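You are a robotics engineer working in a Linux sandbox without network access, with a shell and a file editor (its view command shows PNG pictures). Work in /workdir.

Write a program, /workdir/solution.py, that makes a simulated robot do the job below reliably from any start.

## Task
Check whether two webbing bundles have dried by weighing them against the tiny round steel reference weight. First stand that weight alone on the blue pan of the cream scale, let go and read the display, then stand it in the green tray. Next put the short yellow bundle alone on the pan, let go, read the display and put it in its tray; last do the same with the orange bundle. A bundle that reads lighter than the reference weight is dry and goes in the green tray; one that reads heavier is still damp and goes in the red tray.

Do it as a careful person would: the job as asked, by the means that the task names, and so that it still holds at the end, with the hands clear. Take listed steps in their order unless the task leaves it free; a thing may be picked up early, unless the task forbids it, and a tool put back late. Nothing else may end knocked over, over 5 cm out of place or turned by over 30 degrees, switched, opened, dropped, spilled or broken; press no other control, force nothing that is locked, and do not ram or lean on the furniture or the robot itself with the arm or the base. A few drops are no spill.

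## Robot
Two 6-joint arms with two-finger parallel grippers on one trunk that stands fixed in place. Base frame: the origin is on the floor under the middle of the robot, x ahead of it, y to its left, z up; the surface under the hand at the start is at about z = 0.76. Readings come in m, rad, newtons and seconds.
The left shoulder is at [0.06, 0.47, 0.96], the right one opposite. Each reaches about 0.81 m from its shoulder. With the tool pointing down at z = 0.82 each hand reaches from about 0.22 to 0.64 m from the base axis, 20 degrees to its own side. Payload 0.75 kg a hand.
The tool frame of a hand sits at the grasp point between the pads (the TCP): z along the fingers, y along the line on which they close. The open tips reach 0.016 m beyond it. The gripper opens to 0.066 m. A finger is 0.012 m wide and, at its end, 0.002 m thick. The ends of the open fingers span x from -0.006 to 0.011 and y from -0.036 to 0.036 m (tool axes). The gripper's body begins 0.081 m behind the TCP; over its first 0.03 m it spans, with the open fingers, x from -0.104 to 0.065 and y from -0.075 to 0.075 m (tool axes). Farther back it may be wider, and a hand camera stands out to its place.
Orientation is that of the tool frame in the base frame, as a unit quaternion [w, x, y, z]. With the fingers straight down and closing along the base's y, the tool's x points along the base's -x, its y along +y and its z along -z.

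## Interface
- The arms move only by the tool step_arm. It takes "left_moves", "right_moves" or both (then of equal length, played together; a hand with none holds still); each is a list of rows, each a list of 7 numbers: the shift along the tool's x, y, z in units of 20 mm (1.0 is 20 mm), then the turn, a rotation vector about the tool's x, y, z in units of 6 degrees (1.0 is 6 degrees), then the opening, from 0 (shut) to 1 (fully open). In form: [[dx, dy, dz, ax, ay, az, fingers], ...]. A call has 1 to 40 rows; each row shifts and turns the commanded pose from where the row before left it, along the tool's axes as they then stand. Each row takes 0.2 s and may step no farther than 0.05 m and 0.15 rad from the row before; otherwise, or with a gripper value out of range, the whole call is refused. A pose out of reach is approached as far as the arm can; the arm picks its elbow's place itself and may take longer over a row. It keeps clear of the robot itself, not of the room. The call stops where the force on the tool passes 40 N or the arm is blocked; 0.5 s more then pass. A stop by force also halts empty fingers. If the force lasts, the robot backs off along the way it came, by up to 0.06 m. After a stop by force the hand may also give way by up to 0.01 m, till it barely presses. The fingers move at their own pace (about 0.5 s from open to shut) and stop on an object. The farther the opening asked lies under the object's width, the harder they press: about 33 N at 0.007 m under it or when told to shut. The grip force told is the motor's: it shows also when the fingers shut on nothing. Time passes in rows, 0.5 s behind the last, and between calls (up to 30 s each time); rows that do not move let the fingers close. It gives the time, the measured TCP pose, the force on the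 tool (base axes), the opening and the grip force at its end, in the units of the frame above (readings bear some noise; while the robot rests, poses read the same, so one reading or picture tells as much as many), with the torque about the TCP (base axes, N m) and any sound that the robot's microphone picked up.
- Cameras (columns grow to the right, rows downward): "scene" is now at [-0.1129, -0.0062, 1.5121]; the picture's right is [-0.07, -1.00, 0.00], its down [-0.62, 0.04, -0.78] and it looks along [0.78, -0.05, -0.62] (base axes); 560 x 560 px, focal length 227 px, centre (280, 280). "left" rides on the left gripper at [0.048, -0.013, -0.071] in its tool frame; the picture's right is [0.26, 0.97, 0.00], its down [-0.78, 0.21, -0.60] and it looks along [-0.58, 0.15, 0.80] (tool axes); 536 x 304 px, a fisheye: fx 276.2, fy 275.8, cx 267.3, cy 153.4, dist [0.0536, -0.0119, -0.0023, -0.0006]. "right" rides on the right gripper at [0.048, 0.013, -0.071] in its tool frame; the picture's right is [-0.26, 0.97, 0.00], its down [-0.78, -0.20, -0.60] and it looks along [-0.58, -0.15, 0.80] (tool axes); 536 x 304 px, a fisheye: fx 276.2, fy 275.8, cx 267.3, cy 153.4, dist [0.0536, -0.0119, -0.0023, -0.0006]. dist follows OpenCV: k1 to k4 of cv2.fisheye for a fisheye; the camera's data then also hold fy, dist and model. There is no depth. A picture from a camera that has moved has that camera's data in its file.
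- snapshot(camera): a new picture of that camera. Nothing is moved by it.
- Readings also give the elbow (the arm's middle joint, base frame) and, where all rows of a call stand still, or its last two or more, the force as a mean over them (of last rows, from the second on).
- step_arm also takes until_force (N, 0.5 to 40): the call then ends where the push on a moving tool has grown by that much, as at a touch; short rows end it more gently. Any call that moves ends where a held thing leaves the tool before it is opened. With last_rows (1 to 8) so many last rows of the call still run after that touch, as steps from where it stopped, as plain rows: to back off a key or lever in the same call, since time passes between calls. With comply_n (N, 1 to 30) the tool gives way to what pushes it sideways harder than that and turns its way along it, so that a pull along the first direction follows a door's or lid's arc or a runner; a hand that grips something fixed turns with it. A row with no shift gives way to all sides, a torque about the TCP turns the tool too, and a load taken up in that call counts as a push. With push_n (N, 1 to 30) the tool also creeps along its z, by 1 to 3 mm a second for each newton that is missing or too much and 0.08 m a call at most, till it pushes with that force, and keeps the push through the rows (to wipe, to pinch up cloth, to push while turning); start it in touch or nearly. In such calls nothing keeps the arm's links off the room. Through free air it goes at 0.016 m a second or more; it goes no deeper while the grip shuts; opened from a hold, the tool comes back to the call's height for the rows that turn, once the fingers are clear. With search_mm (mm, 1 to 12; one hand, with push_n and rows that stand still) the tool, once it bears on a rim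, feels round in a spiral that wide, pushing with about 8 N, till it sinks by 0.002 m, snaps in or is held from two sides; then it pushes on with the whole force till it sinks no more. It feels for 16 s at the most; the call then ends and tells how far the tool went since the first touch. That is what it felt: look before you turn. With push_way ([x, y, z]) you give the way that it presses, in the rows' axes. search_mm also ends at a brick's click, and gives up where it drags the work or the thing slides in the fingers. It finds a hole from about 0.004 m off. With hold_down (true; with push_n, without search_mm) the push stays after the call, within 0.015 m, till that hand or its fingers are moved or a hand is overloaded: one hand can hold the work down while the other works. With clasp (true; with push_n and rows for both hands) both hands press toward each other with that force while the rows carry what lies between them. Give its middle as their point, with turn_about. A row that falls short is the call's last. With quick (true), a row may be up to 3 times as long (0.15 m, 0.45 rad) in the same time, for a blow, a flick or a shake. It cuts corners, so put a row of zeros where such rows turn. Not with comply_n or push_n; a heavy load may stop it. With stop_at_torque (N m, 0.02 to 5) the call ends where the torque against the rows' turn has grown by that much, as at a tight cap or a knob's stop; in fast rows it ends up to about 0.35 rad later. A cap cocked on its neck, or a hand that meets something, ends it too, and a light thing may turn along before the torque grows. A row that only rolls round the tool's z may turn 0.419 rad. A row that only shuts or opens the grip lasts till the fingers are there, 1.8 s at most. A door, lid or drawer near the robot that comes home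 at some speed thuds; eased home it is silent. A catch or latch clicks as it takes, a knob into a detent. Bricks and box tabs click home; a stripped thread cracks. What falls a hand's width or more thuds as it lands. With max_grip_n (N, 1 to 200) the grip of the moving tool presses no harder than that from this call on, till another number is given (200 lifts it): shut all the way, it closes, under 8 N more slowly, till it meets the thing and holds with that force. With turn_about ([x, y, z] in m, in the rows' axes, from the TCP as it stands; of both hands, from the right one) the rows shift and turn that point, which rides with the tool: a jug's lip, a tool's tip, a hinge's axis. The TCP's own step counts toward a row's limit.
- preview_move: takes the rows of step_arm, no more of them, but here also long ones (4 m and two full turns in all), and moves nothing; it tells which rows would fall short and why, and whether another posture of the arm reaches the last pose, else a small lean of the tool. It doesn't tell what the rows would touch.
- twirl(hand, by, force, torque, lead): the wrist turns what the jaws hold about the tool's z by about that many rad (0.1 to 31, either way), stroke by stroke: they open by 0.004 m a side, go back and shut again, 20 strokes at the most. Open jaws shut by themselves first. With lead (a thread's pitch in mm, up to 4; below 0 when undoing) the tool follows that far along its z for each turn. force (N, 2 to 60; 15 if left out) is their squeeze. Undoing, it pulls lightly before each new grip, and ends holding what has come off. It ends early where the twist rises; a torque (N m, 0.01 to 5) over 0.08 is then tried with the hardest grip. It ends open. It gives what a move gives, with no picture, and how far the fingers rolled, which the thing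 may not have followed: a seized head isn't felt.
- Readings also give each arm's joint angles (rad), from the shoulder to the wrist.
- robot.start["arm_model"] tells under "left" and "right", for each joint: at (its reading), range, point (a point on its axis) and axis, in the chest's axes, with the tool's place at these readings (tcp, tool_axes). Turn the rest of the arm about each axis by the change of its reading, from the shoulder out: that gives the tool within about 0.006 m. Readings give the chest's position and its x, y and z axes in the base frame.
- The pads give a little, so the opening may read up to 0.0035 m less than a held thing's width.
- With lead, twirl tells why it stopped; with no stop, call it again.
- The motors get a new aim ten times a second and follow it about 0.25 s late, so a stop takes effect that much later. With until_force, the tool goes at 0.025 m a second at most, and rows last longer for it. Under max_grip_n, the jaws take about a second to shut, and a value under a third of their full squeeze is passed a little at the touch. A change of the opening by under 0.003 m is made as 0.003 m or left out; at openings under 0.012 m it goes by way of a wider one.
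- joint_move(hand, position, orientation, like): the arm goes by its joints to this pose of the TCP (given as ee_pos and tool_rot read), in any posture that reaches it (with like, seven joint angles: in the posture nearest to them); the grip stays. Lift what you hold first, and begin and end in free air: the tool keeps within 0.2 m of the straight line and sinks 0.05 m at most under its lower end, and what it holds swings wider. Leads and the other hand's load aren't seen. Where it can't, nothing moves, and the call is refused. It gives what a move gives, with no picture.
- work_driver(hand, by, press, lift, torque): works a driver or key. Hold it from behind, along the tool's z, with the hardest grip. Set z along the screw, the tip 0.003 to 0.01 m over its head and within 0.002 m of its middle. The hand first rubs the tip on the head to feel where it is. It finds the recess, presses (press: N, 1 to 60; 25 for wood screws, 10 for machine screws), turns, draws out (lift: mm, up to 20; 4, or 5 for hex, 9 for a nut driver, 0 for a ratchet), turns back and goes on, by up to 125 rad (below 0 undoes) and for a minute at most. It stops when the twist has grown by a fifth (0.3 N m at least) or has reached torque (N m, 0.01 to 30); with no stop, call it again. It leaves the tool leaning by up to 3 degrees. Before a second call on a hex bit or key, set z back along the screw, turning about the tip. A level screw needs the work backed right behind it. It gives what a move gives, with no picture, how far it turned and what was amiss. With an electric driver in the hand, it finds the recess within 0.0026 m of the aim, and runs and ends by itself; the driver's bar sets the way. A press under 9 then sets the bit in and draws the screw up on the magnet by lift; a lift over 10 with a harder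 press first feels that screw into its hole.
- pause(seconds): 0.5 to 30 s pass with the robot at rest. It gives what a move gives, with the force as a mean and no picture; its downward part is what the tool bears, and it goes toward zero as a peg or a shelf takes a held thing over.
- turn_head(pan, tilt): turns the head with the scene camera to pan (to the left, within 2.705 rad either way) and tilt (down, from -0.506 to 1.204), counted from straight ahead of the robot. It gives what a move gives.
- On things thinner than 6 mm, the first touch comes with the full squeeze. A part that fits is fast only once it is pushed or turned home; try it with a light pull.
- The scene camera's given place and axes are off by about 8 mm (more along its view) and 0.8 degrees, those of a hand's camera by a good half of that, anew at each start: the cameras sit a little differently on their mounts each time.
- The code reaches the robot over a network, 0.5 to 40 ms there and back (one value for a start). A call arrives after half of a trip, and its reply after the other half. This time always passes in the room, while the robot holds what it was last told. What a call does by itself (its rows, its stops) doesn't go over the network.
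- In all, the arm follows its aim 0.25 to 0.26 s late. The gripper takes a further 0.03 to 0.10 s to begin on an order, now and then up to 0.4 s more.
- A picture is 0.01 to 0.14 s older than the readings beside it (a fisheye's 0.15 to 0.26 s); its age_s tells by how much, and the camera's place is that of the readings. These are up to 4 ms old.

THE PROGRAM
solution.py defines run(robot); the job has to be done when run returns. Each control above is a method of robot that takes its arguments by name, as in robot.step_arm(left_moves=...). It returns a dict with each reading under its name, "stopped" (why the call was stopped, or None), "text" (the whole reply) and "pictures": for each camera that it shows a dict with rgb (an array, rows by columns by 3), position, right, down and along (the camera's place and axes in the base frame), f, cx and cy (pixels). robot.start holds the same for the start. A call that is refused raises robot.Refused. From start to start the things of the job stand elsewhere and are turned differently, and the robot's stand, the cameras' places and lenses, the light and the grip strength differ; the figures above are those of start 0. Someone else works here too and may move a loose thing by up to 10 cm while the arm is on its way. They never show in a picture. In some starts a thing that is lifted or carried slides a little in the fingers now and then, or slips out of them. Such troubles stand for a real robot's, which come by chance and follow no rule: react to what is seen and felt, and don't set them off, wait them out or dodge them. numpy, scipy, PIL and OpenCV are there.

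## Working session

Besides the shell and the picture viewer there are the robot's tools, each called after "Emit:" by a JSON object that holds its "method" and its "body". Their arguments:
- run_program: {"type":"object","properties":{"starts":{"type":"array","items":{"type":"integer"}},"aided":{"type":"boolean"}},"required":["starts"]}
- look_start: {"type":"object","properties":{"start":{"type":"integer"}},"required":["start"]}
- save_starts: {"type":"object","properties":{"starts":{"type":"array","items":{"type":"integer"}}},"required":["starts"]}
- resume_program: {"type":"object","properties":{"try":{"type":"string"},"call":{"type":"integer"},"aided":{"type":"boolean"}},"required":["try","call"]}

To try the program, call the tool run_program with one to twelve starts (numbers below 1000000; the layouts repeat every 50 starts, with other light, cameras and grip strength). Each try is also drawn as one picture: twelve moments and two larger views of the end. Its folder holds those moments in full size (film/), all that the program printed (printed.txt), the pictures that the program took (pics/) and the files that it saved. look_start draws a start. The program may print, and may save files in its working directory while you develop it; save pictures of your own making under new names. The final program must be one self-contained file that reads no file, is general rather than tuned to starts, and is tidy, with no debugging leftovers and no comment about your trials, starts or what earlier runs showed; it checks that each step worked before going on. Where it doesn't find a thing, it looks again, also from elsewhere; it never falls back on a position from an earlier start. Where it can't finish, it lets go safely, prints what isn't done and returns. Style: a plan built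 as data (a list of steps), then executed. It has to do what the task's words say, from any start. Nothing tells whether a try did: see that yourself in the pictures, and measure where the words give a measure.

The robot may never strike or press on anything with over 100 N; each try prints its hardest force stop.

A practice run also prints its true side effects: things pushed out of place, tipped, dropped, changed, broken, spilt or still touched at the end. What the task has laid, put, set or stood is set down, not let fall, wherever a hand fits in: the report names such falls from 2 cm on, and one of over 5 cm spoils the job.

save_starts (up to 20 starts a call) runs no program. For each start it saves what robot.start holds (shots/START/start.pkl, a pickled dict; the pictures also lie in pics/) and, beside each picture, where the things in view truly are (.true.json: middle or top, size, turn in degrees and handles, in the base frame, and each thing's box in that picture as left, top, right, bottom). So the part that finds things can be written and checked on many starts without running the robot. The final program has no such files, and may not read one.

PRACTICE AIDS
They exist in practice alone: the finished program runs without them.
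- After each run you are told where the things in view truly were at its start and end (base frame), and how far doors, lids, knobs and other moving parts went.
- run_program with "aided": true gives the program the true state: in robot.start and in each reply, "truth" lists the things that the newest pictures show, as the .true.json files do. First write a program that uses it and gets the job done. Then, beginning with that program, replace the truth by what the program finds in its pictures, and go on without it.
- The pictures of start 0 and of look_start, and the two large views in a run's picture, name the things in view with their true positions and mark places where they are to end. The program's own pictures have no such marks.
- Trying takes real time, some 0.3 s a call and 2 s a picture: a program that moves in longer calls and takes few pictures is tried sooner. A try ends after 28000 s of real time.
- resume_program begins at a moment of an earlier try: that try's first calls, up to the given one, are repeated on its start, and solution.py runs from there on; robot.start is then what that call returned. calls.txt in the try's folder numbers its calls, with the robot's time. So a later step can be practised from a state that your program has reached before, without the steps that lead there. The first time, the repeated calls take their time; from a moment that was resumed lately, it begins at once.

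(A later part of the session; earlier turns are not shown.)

```bash
cd /workdir && cat src/b_geom.py src/d_belief.py
```

```text
# ------------------------------------------------------------------ frames and kinematics

inverse = np.linalg.inv


def shift(x=0.0, y=0.0, z=0.0):
    """Frames that are only shifted; the arguments may be arrays."""
    frames = np.zeros(np.broadcast(x, y, z).shape + (4, 4)) + np.eye(4)
    frames[..., 0, 3], frames[..., 1, 3], frames[..., 2, 3] = x, y, z
    return frames


def turn(axis, angle):
    """Frames that are only turned about "x", "y" or "z"; the angle may be an array."""
    i, j = {"x": (1, 2), "y": (2, 0), "z": (0, 1)}[axis]
    frames = np.zeros(np.shape(angle) + (4, 4)) + np.eye(4)
    frames[..., i, i] = frames[..., j, j] = np.cos(angle)
    frames[..., j, i], frames[..., i, j] = np.sin(angle), -np.sin(angle)
    return frames


def frame(position, axes):
    result = shift(*position)
    result[:3, :3] = axes
    return result


def nudge(step):
    """The frame reached by a shift and a rotation vector."""
    return frame(step[:3], cv2.Rodrigues(np.array(step[3:], float))[0])


def step_between(a, b):
    """The shift and rotation vector, in the axes of frame a, that lead to frame b."""
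    step = inverse(a) @ b
    return np.r_[step[:3, 3], Rotation.from_matrix(step[:3, :3]).as_rotvec()]


def placed(frames, points):
    return points @ np.swapaxes(frames[..., :3, :3], -1, -2) + frames[..., None, :3, 3]


def unit(vectors):
    return vectors / np.maximum(np.linalg.norm(vectors, axis=-1, keepdims=True), 1e-12)


def grid(*axes):
    return np.stack(np.meshgrid(*axes, indexing="ij"), -1).reshape(-1, len(axes))


def span(half, step):
    """Evenly spaced values from -half to half, with zero among them."""
    return np.linspace(-half, half, 2 * int(np.ceil(half / step)) + 1)


def in_workspace(points):
    return np.all((points[..., :2] > WORKSPACE[0]) & (points[..., :2] < WORKSPACE[1]), axis=-1)


def pointing(heading, tilt):
    """Tool orientation that points down, with the tips leaning by tilt toward the heading."""
    return turn("z", heading) @ turn("y", np.pi - tilt)


def forward(hand, joints):
    """Tool frames for joint angles. Both arms count their angles the way the right one does."""
    q = np.moveaxis(joints, -1, 0)
    elbow = shift(*SHOULDER[hand]) @ turn("z", q[0]) @ turn("y", q[1]) @ shift(*UPPER_ARM)
    wrist = elbow @ turn("y", q[2]) @ shift(z=FOREARM)
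    return wrist @ turn("z", q[3]) @ turn("y", q[4]) @ turn("z", q[5]) @ shift(z=WRIST_TO_TCP)


def joints_for(hand, tools):
    """Joint angles for tool frames; the elbow is straight where they are out of reach."""
    x, y, z = np.moveaxis(tools[..., :3, 3] - WRIST_TO_TCP * tools[..., :3, 2] - SHOULDER[hand], -1, 0)
    upper, crook = np.linalg.norm(UPPER_ARM), np.arctan2(UPPER_ARM[0], UPPER_ARM[2])
    bend = np.arccos(np.clip((x * x + y * y + z * z - upper ** 2 - FOREARM ** 2) / (2 * upper * FOREARM), -1, 1))
    waist = np.arctan2(y, x)
    lean = np.arctan2(np.hypot(x, y), z) - np.arctan2(FOREARM * np.sin(bend), upper + FOREARM * np.cos(bend))
    rest = turn("y", -lean - bend) @ turn("z", -waist) @ tools
    return np.stack([waist, lean - crook, bend + crook, np.arctan2(rest[..., 1, 2], rest[..., 0, 2]),
                     np.arccos(np.clip(rest[..., 2, 2], -1, 1)), np.arctan2(rest[..., 2, 1], -rest[..., 2, 0])], -1)


def box_edges(low, high, step=0.012):
    """Points along the twelve edges of a box."""
    points = grid(*(np.linspace(a, b, 2 + int((b - a) / step)) for a, b in zip(low, high)))
    return points[(np.isclose(points, low) | np.isclose(points, high)).sum(1) >= 2]


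def bounds(size):
    return size * [-0.5, -0.5, 0], size * [0.5, 0.5, 1]


def middle_of(name, poses):
    return placed(poses, SIZE[name][None] * [0, 0, 0.5])[..., 0, :]


def posture(name, on_side):
    """A thing's frame over the spot where it rests. On its side, the weight has its knob toward +x."""
    if not on_side:
        return np.eye(4)
    if name == "weight":
        return shift(-RIM[1] / 2, 0, RIM[0]) @ turn("y", np.pi / 2) @ turn("z", np.pi)
    return shift(0, SIZE[name][2] / 2, SIZE[name][1] / 2) @ turn("x", np.pi / 2)


def section(name, on_side):
    """Width and height of a thing as it rests."""
    _, width, height = SIZE[name]
    return (width, height) if not on_side else (width, width) if name == "weight" else (height, width)


def finger_points(opening, side):
    """Points along the edges of one finger, in the tool frame."""
    z = np.linspace(FINGER_CUTS[0, 0], FINGER_CUTS[-1, 0], 16)
    low, high, thickness = (np.interp(-z, -FINGER_CUTS[:, 0], FINGER_CUTS[:, k]) for k in (1, 2, 3))
    return np.vstack([np.c_[x, side * (opening / 2 + y), z] for x in (low, high) for y in (0 * z, thickness)])


# ------------------------------------------------------------------ what is known, and how well

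class Belief:
    """A Kalman filter over where things stand, how the cameras sit, and how far the joints are off their readings."""

    PARTS = HANDS + ("left camera", "right camera", "scene camera") + tuple(SIZE)
    SLOT = {name: np.arange(6 * k, 6 * k + 6) for k, name in enumerate(PARTS)}
    SETTLED = np.array([0.004, 0.004, 0.0004, 0.004, 0.004, 0.06])
    GLIMPSED = np.array([0.012, 0.012, 0.0004, 0.004, 0.004, 0.1])
    SHIFTED = np.array([0.05, 0.05, 0.0004, 0.004, 0.004, 0.5])
    ASKEW = np.array([0.04, 0.04, 0.04, 0.2, 0.4, 0.4])
    CREEPING = np.array([0.0005, 0.0005, 0.0, 0.0, 0.0, 0.004])
    NUDGED = np.array([0.005, 0.005, 0.0, 0.0, 0.0, 0.015])
    SLIDING = np.array([0.003, 0.003, 0.003, 0.05, 0.05, 0.05])

    def __init__(self):
        self.mean, self.covariance = np.zeros(6 * len(self.PARTS)), np.eye(6 * len(self.PARTS))
        self.base, self.holder, self.clutter = {}, {}, []
        self.on_side, self.leaning = dict.fromkeys(SIZE, False), dict.fromkeys(SIZE, False)
        for hand in HANDS:
            self.reset(hand, None, JOINT_ERROR)
        self.reset("scene camera", np.eye(4), [0.006, 0.006, 0.012, 0.012, 0.012, 0.012])

    def copy(self):
        return copy.deepcopy(self)

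    def reset(self, name, pose, spread, holder=None):
        """Forget a part and start anew from a pose; that of a held thing is given in its holder's tool frame."""
        slot = self.SLOT[name]
        self.base[name], self.holder[name], self.mean[slot] = pose, holder, 0
        self.covariance[slot], self.covariance[:, slot] = 0, 0
        self.loosen(name, spread)

    def loosen(self, name, spread):
        """Grow less sure of a part. The weight is round, so its turn about its own axis is left alone."""
        if name in LOADS:
            spread = np.abs(spread.reshape(2, 3) @ posture(name, self.on_side[name])[:3, :3]).ravel()
        if name == "weight":
            spread[5] = 1e-5
        self.covariance[self.SLOT[name], self.SLOT[name]] += np.square(spread)

    def supposing(self, name, pose, spread=SHIFTED, leaning=False):
        """The belief that a thing has come to rest near this pose: flat on the surface under it, or leaning."""
        result = self.copy()
        if name in BUNDLES:
            middle = shift(z=SIZE[name][2] / 2)
            if pose[2, 1] + pose[2, 2] < 0:
                pose = pose @ middle @ turn("x", np.pi) @ inverse(middle)
            result.on_side[name], result.leaning[name] = bool(pose[2, 1] > pose[2, 2]), leaning
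        elif name == "weight":
            result.on_side[name] = bool(pose[2, 2] < 0.7)
        if not leaning:
            rest = posture(name, result.on_side[name])
            if result.toppled(name):
                spot, ahead = (pose @ shift(z=RIM[1] / 2))[:3, 3], pose[:2, 2]
            else:
                spot, ahead = middle_of(name, pose), pose[:2, 0]
            level = self.level(spot) if name in LOADS else TABLE_Z
            pose = shift(*spot[:2], level) @ turn("z", np.arctan2(ahead[1], ahead[0])) @ rest
        result.reset(name, pose, spread)
        return result

    def forget(self, name):
        self.base.pop(name, None)

    def knows(self, name):
        return name in self.base

    def pose(self, name, mean=None):
        return self.base[name] @ nudge((self.mean if mean is None else mean)[self.SLOT[name]])

    def footing(self, name):
        """Frame of the face that a thing rests on."""
        return self.pose(name) @ inverse(posture(name, self.on_side[name]))

    def toppled(self, name):
        return name == "weight" and self.on_side[name]

    def joint_errors(self, hand):
        return self.mean[self.SLOT[hand]]

    def camera(self, picture, mean=None):
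        """Frame of the camera that took a picture."""
        mean = self.mean if mean is None else mean
        pose = self.pose(picture.camera + " camera", mean)
        if picture.camera == "scene":
            return picture.given_pose @ pose
        return forward(picture.camera, picture.joints + mean[self.SLOT[picture.camera]]) @ pose

    def _rides_along(self, picture, name):
        return name == "fingers" or self.holder[name] == picture.camera

    def view(self, picture, name, mean=None):
        """Frame of a thing, or of the camera's own fingers, in the camera's frame."""
        pose = np.eye(4) if name == "fingers" else self.pose(name, mean)
        if self._rides_along(picture, name):
            return inverse(self.pose(picture.camera + " camera", mean)) @ pose
        return inverse(self.camera(picture, mean)) @ pose

    def refined(self, picture, name, misfit, noise, tolerances):
        """The belief that best explains a misfit (pixels, as a function of the view), and what that costs.

        All pixels together count like a dozen independent ones with the given noise; those beyond
        the tolerance, which shrinks from round to round, count for little.
        """
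        parts = [picture.camera + " camera"] + [name] * (name != "fingers")
        if picture.camera != "scene" and not self._rides_along(picture, name):
            parts.append(picture.camera)
        slots = np.concatenate([self.SLOT[part] for part in parts])
        gain = self.covariance[:, slots] @ inverse(np.linalg.cholesky(self.covariance[np.ix_(slots, slots)])).T
        z, identity, small = np.zeros(len(slots)), np.eye(len(slots)), 1e-5
        for tolerance in tolerances:
            mean = self.mean + gain @ z
            view = self.view(picture, name, mean)
            errors = misfit(view)
            by_view = np.array([misfit(view @ nudge(small * axis)) - errors for axis in np.eye(6)]).T / small
            steps = inverse(view) @ [self.view(picture, name, mean + small * column) for column in gain.T] / small
            slopes = by_view @ steps[:, [0, 1, 2, 2, 0, 1], [3, 3, 3, 1, 2, 0]].T
            worth = min(1.0, 12 / max(len(errors), 1)) / noise ** 2
            weights = worth / (1 + (errors / tolerance) ** 2)
            curvature = identity + slopes.T @ (weights[:, None] * slopes)
            z = z - np.linalg.solve(curvature, z + slopes.T @ (weights * errors))
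        result = self.copy()
        result.mean = self.mean + gain @ z
        result.covariance = self.covariance - gain @ (identity - inverse(curvature)) @ gain.T
        errors = misfit(result.view(picture, name))
        return result, z @ z + worth * tolerance ** 2 * np.log1p((errors / tolerance) ** 2).sum()

    def touched(self, hand, joints, height):
        """Learn from a touch that the tool, at these joint readings, truly has this height."""
        slot, small = self.SLOT[hand], 1e-5
        heights = forward(hand, joints + self.mean[slot] + small * np.eye(7, 6, -1))[:, 2, 3]
        slopes = (heights[1:] - heights[0]) / small
        link = self.covariance[:, slot] @ slopes
        gain = link / (slopes @ link[slot] + 0.003 ** 2)
        self.mean = self.mean + gain * (height - heights[0])
        self.covariance = self.covariance - np.outer(gain, link)

    def on_level(self, picture, pixels, height):
        """Where the rays of pixels meet a level plane; far away for those that do not."""
        camera = self.camera(picture)
        rays = picture.rays(pixels) @ camera[:3, :3].T
        return camera[:3, 3] + rays * ((height - camera[2, 3]) / np.minimum(rays[:, 2], -1e-3))[:, None]

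    def covers(self, place, points):
        """Whether points lie over a tray or the scale's pan. Those higher than the pan get the benefit of the doubt."""
        if not self.knows(place):
            return np.zeros(np.shape(points)[:-1], bool)
        pose = self.pose(place)
        local = (points[..., :2] - pose[:2, 3]) @ pose[:2, :2]
        if place in TRAYS:
            return np.all(np.abs(local) < SIZE[place][:2] / 2, axis=-1)
        return np.all(np.abs(local - PAN_MIDDLE[:2]) < PAN_HALF + 0.015 * (points[..., 2:] > LEVEL[place] - 0.005), axis=-1)

    def level(self, points):
        """Height of the surface that a thing rests on at these points."""
        return np.select([self.covers(place, points) for place in LEVEL], list(LEVEL.values()), TABLE_Z)

    def resting_at(self, picture, name, pixels, rise):
        """Where a thing may rest in plain sight if its part of this height shows at these pixels; and at which."""
        eye, spots, indices = self.camera(picture)[:3, 3], [], []
        for level in {TABLE_Z, *LEVEL.values()}:
            points = self.on_level(picture, pixels, level + rise) - [0, 0, rise]
            near = picture.camera == "scene" or np.linalg.norm(points - eye, axis=1) < HAND_SIGHT
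            indices.append(np.flatnonzero((self.level(points) == level) & in_workspace(points) & near))
            spots.append(points[indices[-1]])
        spots, indices = np.vstack(spots), np.concatenate(indices)
        plain = self.leeway(self.camera(picture), spots + [0, 0, rise], (name,)) > -0.008
        return spots[plain], indices[plain]

    def leeway(self, camera, points, without, short=0.0):
        """How far the lines of sight to points pass from other things, up to a little short of the points."""
        back = unit(camera[:3, 3] - points)
        sights = np.linspace(points + short * back, points + 0.16 * back, 17, axis=1)
        return Room(self, without + ("table",)).gap(sights, enough=0.02)
```

```bash
cd /workdir && cat src/e_see.py
```

```text
# ------------------------------------------------------------------ finding things in pictures
# Each see_... function returns an improved belief, or None if the picture does not show the thing.

# A fit that costs more than this does not agree with what was believed.
SURPRISE = 25


def pixels_of(mask):
    return np.argwhere(mask)[:, ::-1].astype(float)


def behind_fingers(belief, picture):
    """Mask of what a hand camera's own fingers hide."""
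    if picture.camera == "scene":
        return np.zeros(picture.rgb.shape[:2], bool)
    view = belief.view(picture, "fingers")
    left, right = (picture.hull(placed(view, finger_points(picture.opening, side)), 5) for side in (1, -1))
    return left | right


def behind_hand(belief, picture):
    """Mask of what the fingers hide, together with what they hold."""
    held = [name for name in LOADS if belief.holder.get(name) == picture.camera]
    return np.any([behind_fingers(belief, picture)]
                  + [picture.hull(placed(belief.view(picture, name), EDGES[name]), 5) for name in held], axis=0)


def see_outline(belief, picture, name, outline, first_view, noise):
    """Fit edges, starting from a view that a search has found. Gives the belief, its cost and the share that fits."""
    result, view = belief, first_view
    for reach in (4, 2.5, 2):
        misfit = outline.misfit(picture, view, reach)
        result, cost = belief.refined(picture, name, misfit, noise, (30, 4, 1.5, 0.8))
        view = result.view(picture, name)
    return result, cost, np.sum(np.abs(misfit(view)) < 1.2) / len(outline.points)


def see_fingers(belief, picture):
    """Learn how a hand camera sits from the outline of its open fingers."""
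    offsets = grid(span(0.013, 0.0007), span(0.013, 0.0007), span(0.014, 0.002))
    found, _ = FINGERS.search(picture, shift(*offsets.T) @ belief.view(picture, "fingers"))
    result, _, share = see_outline(belief, picture, "fingers", FINGERS, found, 0.5)
    return result if share > 0.75 else None


def find_scale(belief, picture):
    """Search the scene picture for the pan, panel and display of the scale."""
    x, y, yaw = grid(np.arange(0.42, 0.66, 0.007), span(0.3, 0.007), span(0.24, 0.04)).T
    camera = belief.camera(picture)
    found, _ = SCALE_TOP.search(picture, inverse(camera) @ shift(x, y, TABLE_Z) @ turn("z", yaw))
    result, _, share = see_outline(belief.supposing("scale", camera @ found), picture, "scale", SCALE_TOP, found, 0.7)
    return result if share > 0.55 else None


def see_display(belief, picture):
    x, y, z, yaw = grid(span(0.04, 0.002), span(0.04, 0.002), span(0.012, 0.006), span(0.12, 0.03)).T
    middle = shift(*DISPLAY.mean(0))
    steps = middle @ shift(x, y, z) @ turn("z", yaw) @ inverse(middle)
    found, _ = SCALE_FRONT.search(picture, belief.view(picture, "scale") @ steps)
    result, _, share = see_outline(belief, picture, "scale", SCALE_FRONT, found, 1.5)
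    return result if share > 0.6 else None


def display_ink(belief, picture, across, down):
    """Darkness of the display, from 0 to 1, on a grid given in shares of its width and height."""
    points = (DISPLAY[0] + across[:, None] * (DISPLAY[1] - DISPLAY[0])
              + down[:, None, None] * (DISPLAY[3] - DISPLAY[0]))
    grey = picture.sample(picture.smooth, picture.project(placed(belief.view(picture, "scale"), points))).mean(2)
    return (grey.max() - grey) / max(np.ptp(grey), 1.0)


def read_display(belief, picture):
    """The grams on the display, or None if they cannot be read with confidence."""
    across, down = np.linspace(0.07, 0.93, 200), np.linspace(0.13, 0.675, 11)
    inked = across[display_ink(belief, picture, across, down).max(0) > 0.55]
    count = round((np.ptp(inked) + 0.024 - UNIT_WIDTH) / DIGIT_PITCH) if len(inked) else 0
    left, digits = (1 - UNIT_WIDTH - count * DIGIT_PITCH) / 2, ""
    for k in range(count):
        cell = left + DIGIT_PITCH * (k + np.linspace(0.05, 0.95, 10))
        inks = np.array([display_ink(belief, picture, cell + du, down + dv).ravel()
                         for du, dv in grid(span(0.018, 0.006), span(0.05, 0.025))])
        likeness = (unit(inks - inks.mean(1, keepdims=True)) @ DIGITS.T).max(0)
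        runner_up, best = np.argsort(likeness)[-2:]
        if likeness[best] < 0.75 or likeness[best] - likeness[runner_up] < 0.02:
            return None
        digits += str(best)
    return int(digits) if digits else None


def digit_shapes():
    rows = [[[".+#".index(mark) for mark in cell] for cell in line.split()] for line in DIGIT_ART.strip().splitlines()]
    shapes = np.array([cv2.GaussianBlur(shape, (0, 0), 0.6).ravel() for shape in np.float64(rows).swapaxes(0, 1)])
    return unit(shapes - shapes.mean(1, keepdims=True))


DIGITS = digit_shapes()


def rim_rays(belief, picture, name, patch, hidden, slack):
    """Rays along the outer rim of a thing's patch, without its dents and without where something else cuts it off."""
    rim = np.vstack(cv2.findContours(patch.astype(np.uint8), cv2.RETR_EXTERNAL, cv2.CHAIN_APPROX_NONE)[0])[:, 0]
    rays = picture.rays(rim)
    facing = rays @ Rotation.align_vectors([rays.mean(0)], [[0, 0, 1]])[0].as_matrix()
    flat = (picture.focal[0] * facing[:, :2] / np.maximum(facing[:, 2:], 0.2)).astype(np.float32)
    hull = cv2.convexHull(flat)
    outer = np.array([cv2.pointPolygonTest(hull, point, True) for point in flat.tolist()]) < slack
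    free = cv2.dilate(hidden.astype(np.uint8), np.ones((5, 5)))[rim[:, 1], rim[:, 0]] == 0
    tops = belief.on_level(picture, rim, placed(belief.pose(name), CORNERS[name])[:, 2].max())
    free &= belief.leeway(belief.camera(picture), tops, (name, "clutter"), 0.035) > 0.012
    rays = rays[outer & free & picture.shows(rim)]
    return rays[::len(rays) // 200 + 1]


def fit_box(belief, picture, name, patch):
    """Fit a thing's box to the rim of a coloured patch. Gives the belief and its cost, if the patch suits the box."""
    focal, corners, hidden = picture.focal[0], CORNERS[name], behind_hand(belief, picture)
    noise = np.hypot(0.6, 0.001 * focal / np.linalg.norm(belief.view(picture, name)[:3, 3]))
    rays = rim_rays(belief, picture, name, patch, hidden, 2 * noise)
    if len(rays) < 25:
        return None, np.inf

    def misfit(view):
        return outside_box(rays, view, corners) * focal + 0.3

    result, cost = belief.refined(picture, name, misfit, noise, noise * np.array([30, 12, 6, 3, 2, 1.2, 1, 1]))
    view = result.view(picture, name)
    box = picture.hull(placed(view, box_edges(corners.min(0), corners.max(0)))) & ~hidden
    stray = np.mean(outside_box(picture.rays(pixels_of(patch)[::3]), view, corners) * focal > 2.5 * noise)
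    fitting = np.mean(np.abs(misfit(view)) < 2 * noise)
    suits = stray < 0.05 and fitting > 0.5 and np.sum(patch & box) > 0.4 * box.sum()
    return (result, cost) if suits else (None, np.inf)


def blobs_of(belief, picture, name):
    """Masks of the blobs of a thing's colour, the largest and most vivid first."""
    _, labels, stats, _ = cv2.connectedComponentsWithStats(picture.coloured(name) * ~behind_hand(belief, picture))
    merit = np.bincount(labels.ravel(), np.ptp(picture.smooth, axis=2).ravel() ** 4)
    return [labels == k for k in np.argsort(-merit)[:12] if k and stats[k, cv2.CC_STAT_AREA] >= 20]


def patches(belief, picture, name):
    """Blobs of a thing's colour that lie over the bench, each joined with those close by that are about as vivid."""
    vividness = np.ptp(picture.smooth, axis=2)
    blobs = [blob for blob in blobs_of(belief, picture, name) if picture.camera != "scene"
             or in_workspace(belief.on_level(picture, pixels_of(blob), TABLE_Z + 0.04).mean(0))]
    while blobs:
        seed = blobs[0]
        close = cv2.distanceTransform(np.uint8(~seed), cv2.DIST_L2, 3) < np.sqrt(seed.sum()) + 3
        yield np.any([blob for blob in blobs if close[blob].any() and blob.sum() > 0.05 * seed.sum()
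                      and vividness[blob].mean() > 0.5 * vividness[seed].mean()], axis=0)
        blobs = [blob for blob in blobs if not close[blob].any()]


def rectangle_round(belief, picture, patch, height):
    """Frame of the rectangle round a patch, taken to lie at this height, with x along its longer side."""
    covered = belief.on_level(picture, pixels_of(patch), height)
    middle, (one, other), angle = cv2.minAreaRect(covered[:, :2].astype(np.float32))
    return shift(*middle, height) @ turn("z", np.radians(angle + 90 * (one < other)))


def guesses(belief, picture, name):
    """Patches that may be a tray or a flat bundle, each with the rough poses that it suggests."""
    rise = SIZE[name][2] / 2
    for patch in islice(patches(belief, picture, name), 4):
        centre = pixels_of(patch).mean(0, keepdims=True)
        for level in [TABLE_Z] if name in TRAYS else belief.resting_at(picture, name, centre, rise)[0][:, 2]:
            pose = rectangle_round(belief, picture, patch, level + rise)
            for yaw in (0, np.pi / 2):
                yield patch, belief.supposing(name, pose @ turn("z", yaw))


def see_box(belief, picture, name, search=True):
    """Find a tray or bundle by its colour: where it is believed to be or, with a search, elsewhere."""
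    best, least_cost = None, np.inf
    if belief.knows(name):
        near = picture.hull(placed(belief.view(picture, name), EDGES[name]), 12)
        blobs = [blob for blob in blobs_of(belief, picture, name) if near[blob].mean() > 0.6]
        best, least_cost = fit_box(belief, picture, name, np.any(blobs, axis=0)) if blobs else (None, np.inf)
        if least_cost < SURPRISE or not search:
            return best if least_cost < SURPRISE else None
        least_cost -= 15
    for patch, guess in guesses(belief, picture, name):
        result, cost = fit_box(guess, picture, name, patch)
        if cost < least_cost:
            best, least_cost = result, cost
    return best


def band_outline(belief, picture, name):
    """The edges of a bundle's white band that should show: both long ones of its top, and the others."""
    view, on_side = belief.view(picture, name), belief.on_side[name]
    rest, (width, height) = posture(name, on_side), section(name, on_side)
    eye, others = (rest @ inverse(view))[:3, 3], [(1, 5), (3, 7)]
    if abs(eye[1]) > width / 2 + 0.1 * eye[2]:
        others += [(2, 6), (2, 3), (6, 7)] if eye[1] > 0 else [(0, 4), (0, 1), (4, 5)]
    corners = placed(inverse(rest), box_corners(BAND_LENGTH, width, height))
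    outline = Outline.of_groups(*(Outline.of_lines(corners[np.array(lines)], 0.002)
                                  for lines in ([(1, 3)], [(5, 7)], others)))
    in_view = ~behind_fingers(belief, picture)
    return outline.part(picture.sample(np.float32(in_view), picture.project(placed(view, outline.points))[None])[0] > 0.9)


def steps_around(view, pixel, turns):
    """Small steps from a view: by a pixel sideways, along the line of sight, and by these turns."""
    x, y, toward = grid(span(pixel, pixel), span(pixel, pixel), span(0.015, 0.005)).T
    offsets = np.c_[x, y, 0 * x] + toward[:, None] * unit(inverse(view)[:3, 3])
    return (shift(*offsets.T)[:, None] @ turns).reshape(-1, 4, 4)


def settle(belief, picture, name, found, fit):
    """Fit a thing that a search has found. If it cannot be where it was believed to be, it has been moved."""
    if belief.knows(name):
        result, cost, share = fit(belief)
        if share >= 0.5 and (cost < SURPRISE or belief.holder[name]):
            return result
        if belief.holder[name]:
            return None
    leaning = belief.leaning[name]
    spread = Belief.ASKEW if leaning else Belief.SHIFTED
    result, _, share = fit(belief.supposing(name, belief.camera(picture) @ found, spread, leaning))
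    return result if share >= 0.5 else None


def fit_band(belief, picture, name, reach, yaws):
    """Fit a bundle's band within a reach, along the bundle, of where it is believed to be. Gives belief and match."""
    on_side = belief.on_side[name]
    top = inverse(posture(name, on_side)) @ shift(z=section(name, on_side)[1])
    view, outline = belief.view(picture, name) @ top, band_outline(belief, picture, name)
    distance = np.linalg.norm(view[:3, 3])
    if len(outline.points) < 25 or distance > HAND_SIGHT:
        return None, 0.0
    pixel = distance / picture.focal[0]
    x, y, toward, yaw = grid(span(reach, 2 * pixel), span(0.014, 3 * pixel), [-0.09, 0, 0.09], yaws).T
    offsets = np.c_[x, y, 0 * x] + toward[:, None] * inverse(view)[:3, 3]
    twist, pitch, roll = grid(span(0.04, 0.04), span(0.15, 0.075) if belief.holder[name] else [0.0],
                              span(0.2, 0.1) if belief.leaning[name] else [0.0]).T
    face, match = outline.moved(inverse(top)).search(
        picture, view @ shift(*offsets.T) @ turn("z", yaw),
        steps_around(view, pixel, turn("z", twist) @ turn("y", pitch) @ turn("x", roll)))
    on, beside = (picture.project(placed(face, grid(xs, span(0.01, 0.005), [0.0])))
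                  for xs in (span(0.009, 0.003), [-0.04, -0.03, -0.02, 0.02, 0.03, 0.04]))
    on, beside = on[None, picture.shows(on)], beside[None, picture.shows(beside)]
    if not on.size or not beside.size:
        return None, 0.0
    _, saturation, value = np.median(picture.sample(picture.hsv, on)[0], axis=0)
    white = saturation < 80 and value > 0.6 * np.median(picture.sample(picture.hsv, beside)[0, :, 2])
    DEBUG.append((name[0], reach, round(float(match), 2), bool(white)))
    if match < 0.5 or not white or picture.sample(picture.coloured(name), beside).mean() < 0.25:
        return None, 0.0
    found = face @ inverse(top)
    return settle(belief, picture, name, found, lambda prior: see_outline(prior, picture, name, outline, found, 0.8)), match


def layering(belief, picture, name):
    """How much more a bundle is streaked on its narrow faces, where its layers show, than on its broad ones."""
    view = belief.view(picture, name) @ shift(z=SIZE[name][2] / 2)
    eye, half = inverse(view)[:3, 3], np.array(SHOWN[name][:3]) / 2
    narrow = grid([-0.7, -0.5, -0.3, 0.3, 0.5, 0.7], [1.0], span(0.8, 0.1))
    streaks = [Outline(face * half * np.sign(eye), 0 * face + [1, 0, 0]).match(picture, view[None])[0] - 0.2
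               for face in (narrow, narrow[:, [0, 2, 1]])]
    shown = np.maximum(np.abs(eye) - half, 1e-6)[1:] * half[:0:-1]
    return (shown * streaks) @ [1, -1] / shown.sum()


def find_leaning(belief, picture, name):
    """Find a bundle however it is pitched and rolled: roughly by the rim of its colour, then by its band."""
    fits = []
    for patch in islice(patches(belief, picture, name), 1):
        level = belief.level(rectangle_round(belief, picture, patch, TABLE_Z + 0.06)[:3, 3])
        middle = rectangle_round(belief, picture, patch, min(level + 0.05, LEVEL["scale"] + 0.02))
        for pitch, roll in grid(span(0.6, 0.6), np.arange(4) * np.pi / 4):
            pose = middle @ turn("y", pitch) @ turn("x", roll) @ shift(z=-SIZE[name][2] / 2)
            fits.append(fit_box(belief.supposing(name, pose, Belief.ASKEW, leaning=True), picture, name, patch))
    best, best_score = None, 0.4
    for rough, cost in sorted((fit for fit in fits if fit[0]), key=lambda fit: fit[1])[:6]:
        result, match = fit_band(rough, picture, name, 0.016, [0.0])
        if result:
            on_edge = abs(np.prod(result.pose(name)[2, 1:3]))
            score = match + layering(result, picture, name) - 0.02 * cost - 0.25 * on_edge
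            DEBUG.append(("sc", round(cost), round(float(match), 2), round(float(score), 2), round(np.degrees(np.arctan2(*result.pose(name)[2, 1:3])))))
            if score > best_score:
                best, best_score = result, score
    return best


def see_bundle(belief, picture, name, search):
    """Find a bundle from close by its band: where it is believed to be or, with a search, wherever its colour shows."""
    result = fit_band(belief, picture, name, 0.016, span(0.08, 0.08))[0] if belief.knows(name) else None
    if search and not result:
        fits = (fit_band(guess, picture, name, 0.065, span(0.16, 0.08))[0] for _, guess in guesses(belief, picture, name))
        result = next(filter(None, fits), None)
    if search and not (result and see_box(result, picture, name, search=False)):
        result = find_leaning(belief, picture, name) or result
    if result and result.leaning[name] and not result.holder[name]:
        level = result.supposing(name, result.pose(name), Belief.GLIMPSED)
        if np.abs(placed(level.pose(name), CORNERS[name]) - placed(result.pose(name), CORNERS[name])).max() < 0.022:
            return fit_band(level, picture, name, 0.016, span(0.08, 0.08))[0] or result
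    return result


def crate_mask(belief, picture):
    scale = picture.hull(placed(belief.view(picture, "scale"), EDGES["scale"]), 5)
    return (cv2.dilate(picture.coloured("blue"), np.ones((5, 5))) > 0) & ~scale & ~behind_hand(belief, picture)


def find_clutter(belief, picture):
    """Least and greatest x and y of the gear beside the work, and of the blue crates in the scene picture."""
    crates = crate_mask(belief, picture)
    count, labels = cv2.connectedComponents(cv2.dilate(crates.astype(np.uint8), np.ones((7, 7))))
    edge = min(belief.pose(name)[1, 3] for name in TRAYS) - FREE_BESIDE_TRAY
    areas = [[(WORKSPACE[0, 0], edge - 0.4), (WORKSPACE[1, 0], edge)]]
    for k in range(1, count):
        spots = belief.on_level(picture, pixels_of(crates & (labels == k)), TABLE_Z)
        spots = spots[in_workspace(spots), :2]
        if len(spots) > 300:
            areas.append(np.percentile(spots, [0.5, 99.5], axis=0))
    return np.array(areas)


def see_crates(belief, picture):
    """Bring the crates' fronts forward to where a hand camera, from before them, shows their foot."""
    spots = belief.on_level(picture, pixels_of(crate_mask(belief, picture)), TABLE_Z)[:, :2]
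    result = belief.copy()
    for low, high in result.clutter[1:]:
        near = np.all((spots > low - [0.025, 0]) & (spots < high), axis=1)
        if near.sum() > 2000 and belief.camera(picture)[0, 3] < low[0] - 0.04:
            low[0] = min(low[0], np.percentile(spots[near, 0], 1))
    return result


def dark_spots(belief, picture):
    """Places where the scene picture has a small dark spot on the bare table, as the weight makes, likeliest first."""
    whiteness = picture.smooth.min(2)
    dip = cv2.morphologyEx(whiteness, cv2.MORPH_BLACKHAT, np.ones((9, 9))) * (np.ptp(picture.smooth, axis=2) < 45)
    dip = cv2.GaussianBlur(dip, (0, 0), 1.2)
    peaks = pixels_of((dip == cv2.dilate(dip, np.ones((7, 7)))) & (dip > 8))
    angles = np.linspace(0, 2 * np.pi, 16, endpoint=False)
    around = picture.sample(whiteness, peaks[:, None] + 8 * np.c_[np.cos(angles), np.sin(angles)])
    scores = picture.sample(dip, peaks[None])[0] * np.median(around, axis=1) ** 2
    spots, indices = belief.resting_at(picture, "weight", peaks, 0.02)
    bare = spots[:, 2] < TABLE_Z + 0.001
    return list(spots[bare][np.argsort(-scores[indices[bare]])])


def facing(views):
    """The turns about their own z that bring the x axes of these frames toward the camera."""
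    toward = inverse(views)[..., :3, 3]
    return turn("z", np.arctan2(toward[..., 1], toward[..., 0]))


def fit_weight(belief, picture, reach, least_match):
    """Fit the upright weight's rims within a reach of where it is believed to be."""
    view = belief.view(picture, "weight")
    if unit(inverse(view)[:3, 3])[2] < 0.45:
        return None
    pixel = np.linalg.norm(view[:3, 3]) / picture.focal[0]
    x, y = grid(span(reach, 2 * pixel), span(reach, 2 * pixel)).T
    found, match = WEIGHT_TOP.moved(facing(view)).search(picture, view @ shift(x, y), steps_around(view, pixel, np.eye(4)))
    DEBUG.append((reach, round(float(match), 2)))
    if match < least_match:
        return None
    rims = WEIGHT_RIMS.moved(facing(found))
    return settle(belief, picture, "weight", found, lambda prior: see_outline(prior, picture, "weight", rims, found, 0.8))


def every_other_pixel(picture):
    return grid(*(np.arange(0, size, 2) for size in picture.size))


def find_upright_weight(belief, picture):
    spots, _ = belief.resting_at(picture, "weight", every_other_pixel(picture), 0.03)
    if not len(spots):
        return None
    camera = belief.camera(picture)
    views = inverse(camera) @ shift(*spots.T)
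    found, _ = WEIGHT_TOP.search(picture, views @ facing(views))
    return fit_weight(belief.supposing("weight", camera @ found), picture, 0.004, 0.4)


def ripple(picture, views):
    """For views of the weight, how strongly its flank is streaked light and dark, as a share of white."""
    grey = picture.sample(picture.smooth, picture.project(placed(views, WEIGHT_FLANK))).min(-1)
    steps = np.diff(grey.reshape(len(views), -1, 6), axis=1)
    rising, falling = (np.maximum(way * steps.mean(2) - steps.std(2), 0).sum(1) for way in (1, -1))
    return np.minimum(rising, falling) / np.percentile(picture.smooth.min(2), 90)


def toppled_views(belief, picture):
    """Views of the weight on its side, wherever the picture has grey streaks; it lies along them, either way round."""
    camera, pixels = belief.camera(picture), every_other_pixel(picture)
    grey = cv2.blur(np.float32((picture.hsv[..., 1] < 70) & ~behind_fingers(belief, picture)), (9, 9))
    field = cv2.GaussianBlur(picture.edge_field, (0, 0), 5)
    pixels = pixels[((grey > 0.6) & (np.linalg.norm(field, axis=2) > 0.1))[pixels[:, 1], pixels[:, 0]]]
    spots, indices = belief.resting_at(picture, "weight", pixels, RIM[0])
    steep = unit(camera[:3, 3] - spots)[:, 2] > 0.6
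    spots, pixels = spots[steep], pixels[indices[steep]]
    across = np.arctan2(*field[pixels[:, 1], pixels[:, 0]].T[::-1]) / 2
    along = belief.on_level(picture, pixels + np.c_[-np.sin(across), np.cos(across)], spots[:, 2] + RIM[0]) - spots
    yaws = np.arctan2(along[:, 1], along[:, 0]) + [[0], [np.pi]]
    return (inverse(camera) @ shift(*spots.T) @ turn("z", yaws) @ posture("weight", True)).reshape(-1, 4, 4)


def find_toppled_weight(belief, picture):
    """Find the weight on its side. Seen nearly end on, it is taken to point the way it was believed to."""
    views, known = toppled_views(belief, picture), belief.knows("weight") and belief.toppled("weight")
    if known:
        end_on = np.abs(np.sum(unit(views[:, :3, 3]) * views[:, :3, 2], axis=1)) > 0.45
        views = views[~end_on | (views[:, :3, 2] @ belief.view(picture, "weight")[:3, 2] > 0)]
    views = views @ facing(views)
    views = views[ripple(picture, views) > 0.08] if len(views) else views
    if not len(views):
        return None
    body = shift(z=RIM[1] / 2)
    stages = []
    for toward, aside, yaw in ((0.012, 0.0007, 0.06), (0.004, 0.0004, 0.025)):
        x, y, z, angle = grid(span(2 * toward, toward), span(aside, aside), span(aside, aside), span(2 * yaw, yaw)).T
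        stages.append(body @ shift(x, y, z) @ turn("x", angle) @ inverse(body))
    found, match = WEIGHT_SIDE.search(picture, views, *stages)
    DEBUG.append(("side", round(float(match), 2), round(float(ripple(picture, found[None])[0]), 2)))
    if match < 0.26 or ripple(picture, found[None])[0] < 0.25:
        return None
    ends = np.array([[0, 0, FOOT[1]], [0, 0, KNOB[1]]])

    def fit(prior):
        seen = picture.project(placed(found, ends))
        return *prior.refined(picture, "weight", lambda view: (picture.project(placed(view, ends)) - seen).ravel(),
                              2.0, (200, 100, 100)), 1.0

    if not known:
        belief = belief.supposing("weight", belief.camera(picture) @ found)
    return settle(belief, picture, "weight", found, fit)


def see_weight(belief, picture, search):
    """Find the weight: as and where it is believed to be or, with a search, elsewhere and either way up."""
    if not belief.knows("weight"):
        result = None
    elif belief.on_side["weight"] and not belief.holder["weight"]:
        result = find_toppled_weight(belief, picture)
    else:
        result = fit_weight(belief, picture, 0.02, 0.34)
    if result or not search:
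        return result
    return find_upright_weight(belief, picture) or find_toppled_weight(belief, picture)


def see(belief, picture, name, search):
    """Find a thing in a hand camera's picture."""
    if name == "scale":
        return see_display(belief, picture)
    if name == "weight":
        return see_weight(belief, picture, search)
    return (see_box if name in TRAYS else see_bundle)(belief, picture, name, search)


DEBUG = []
```

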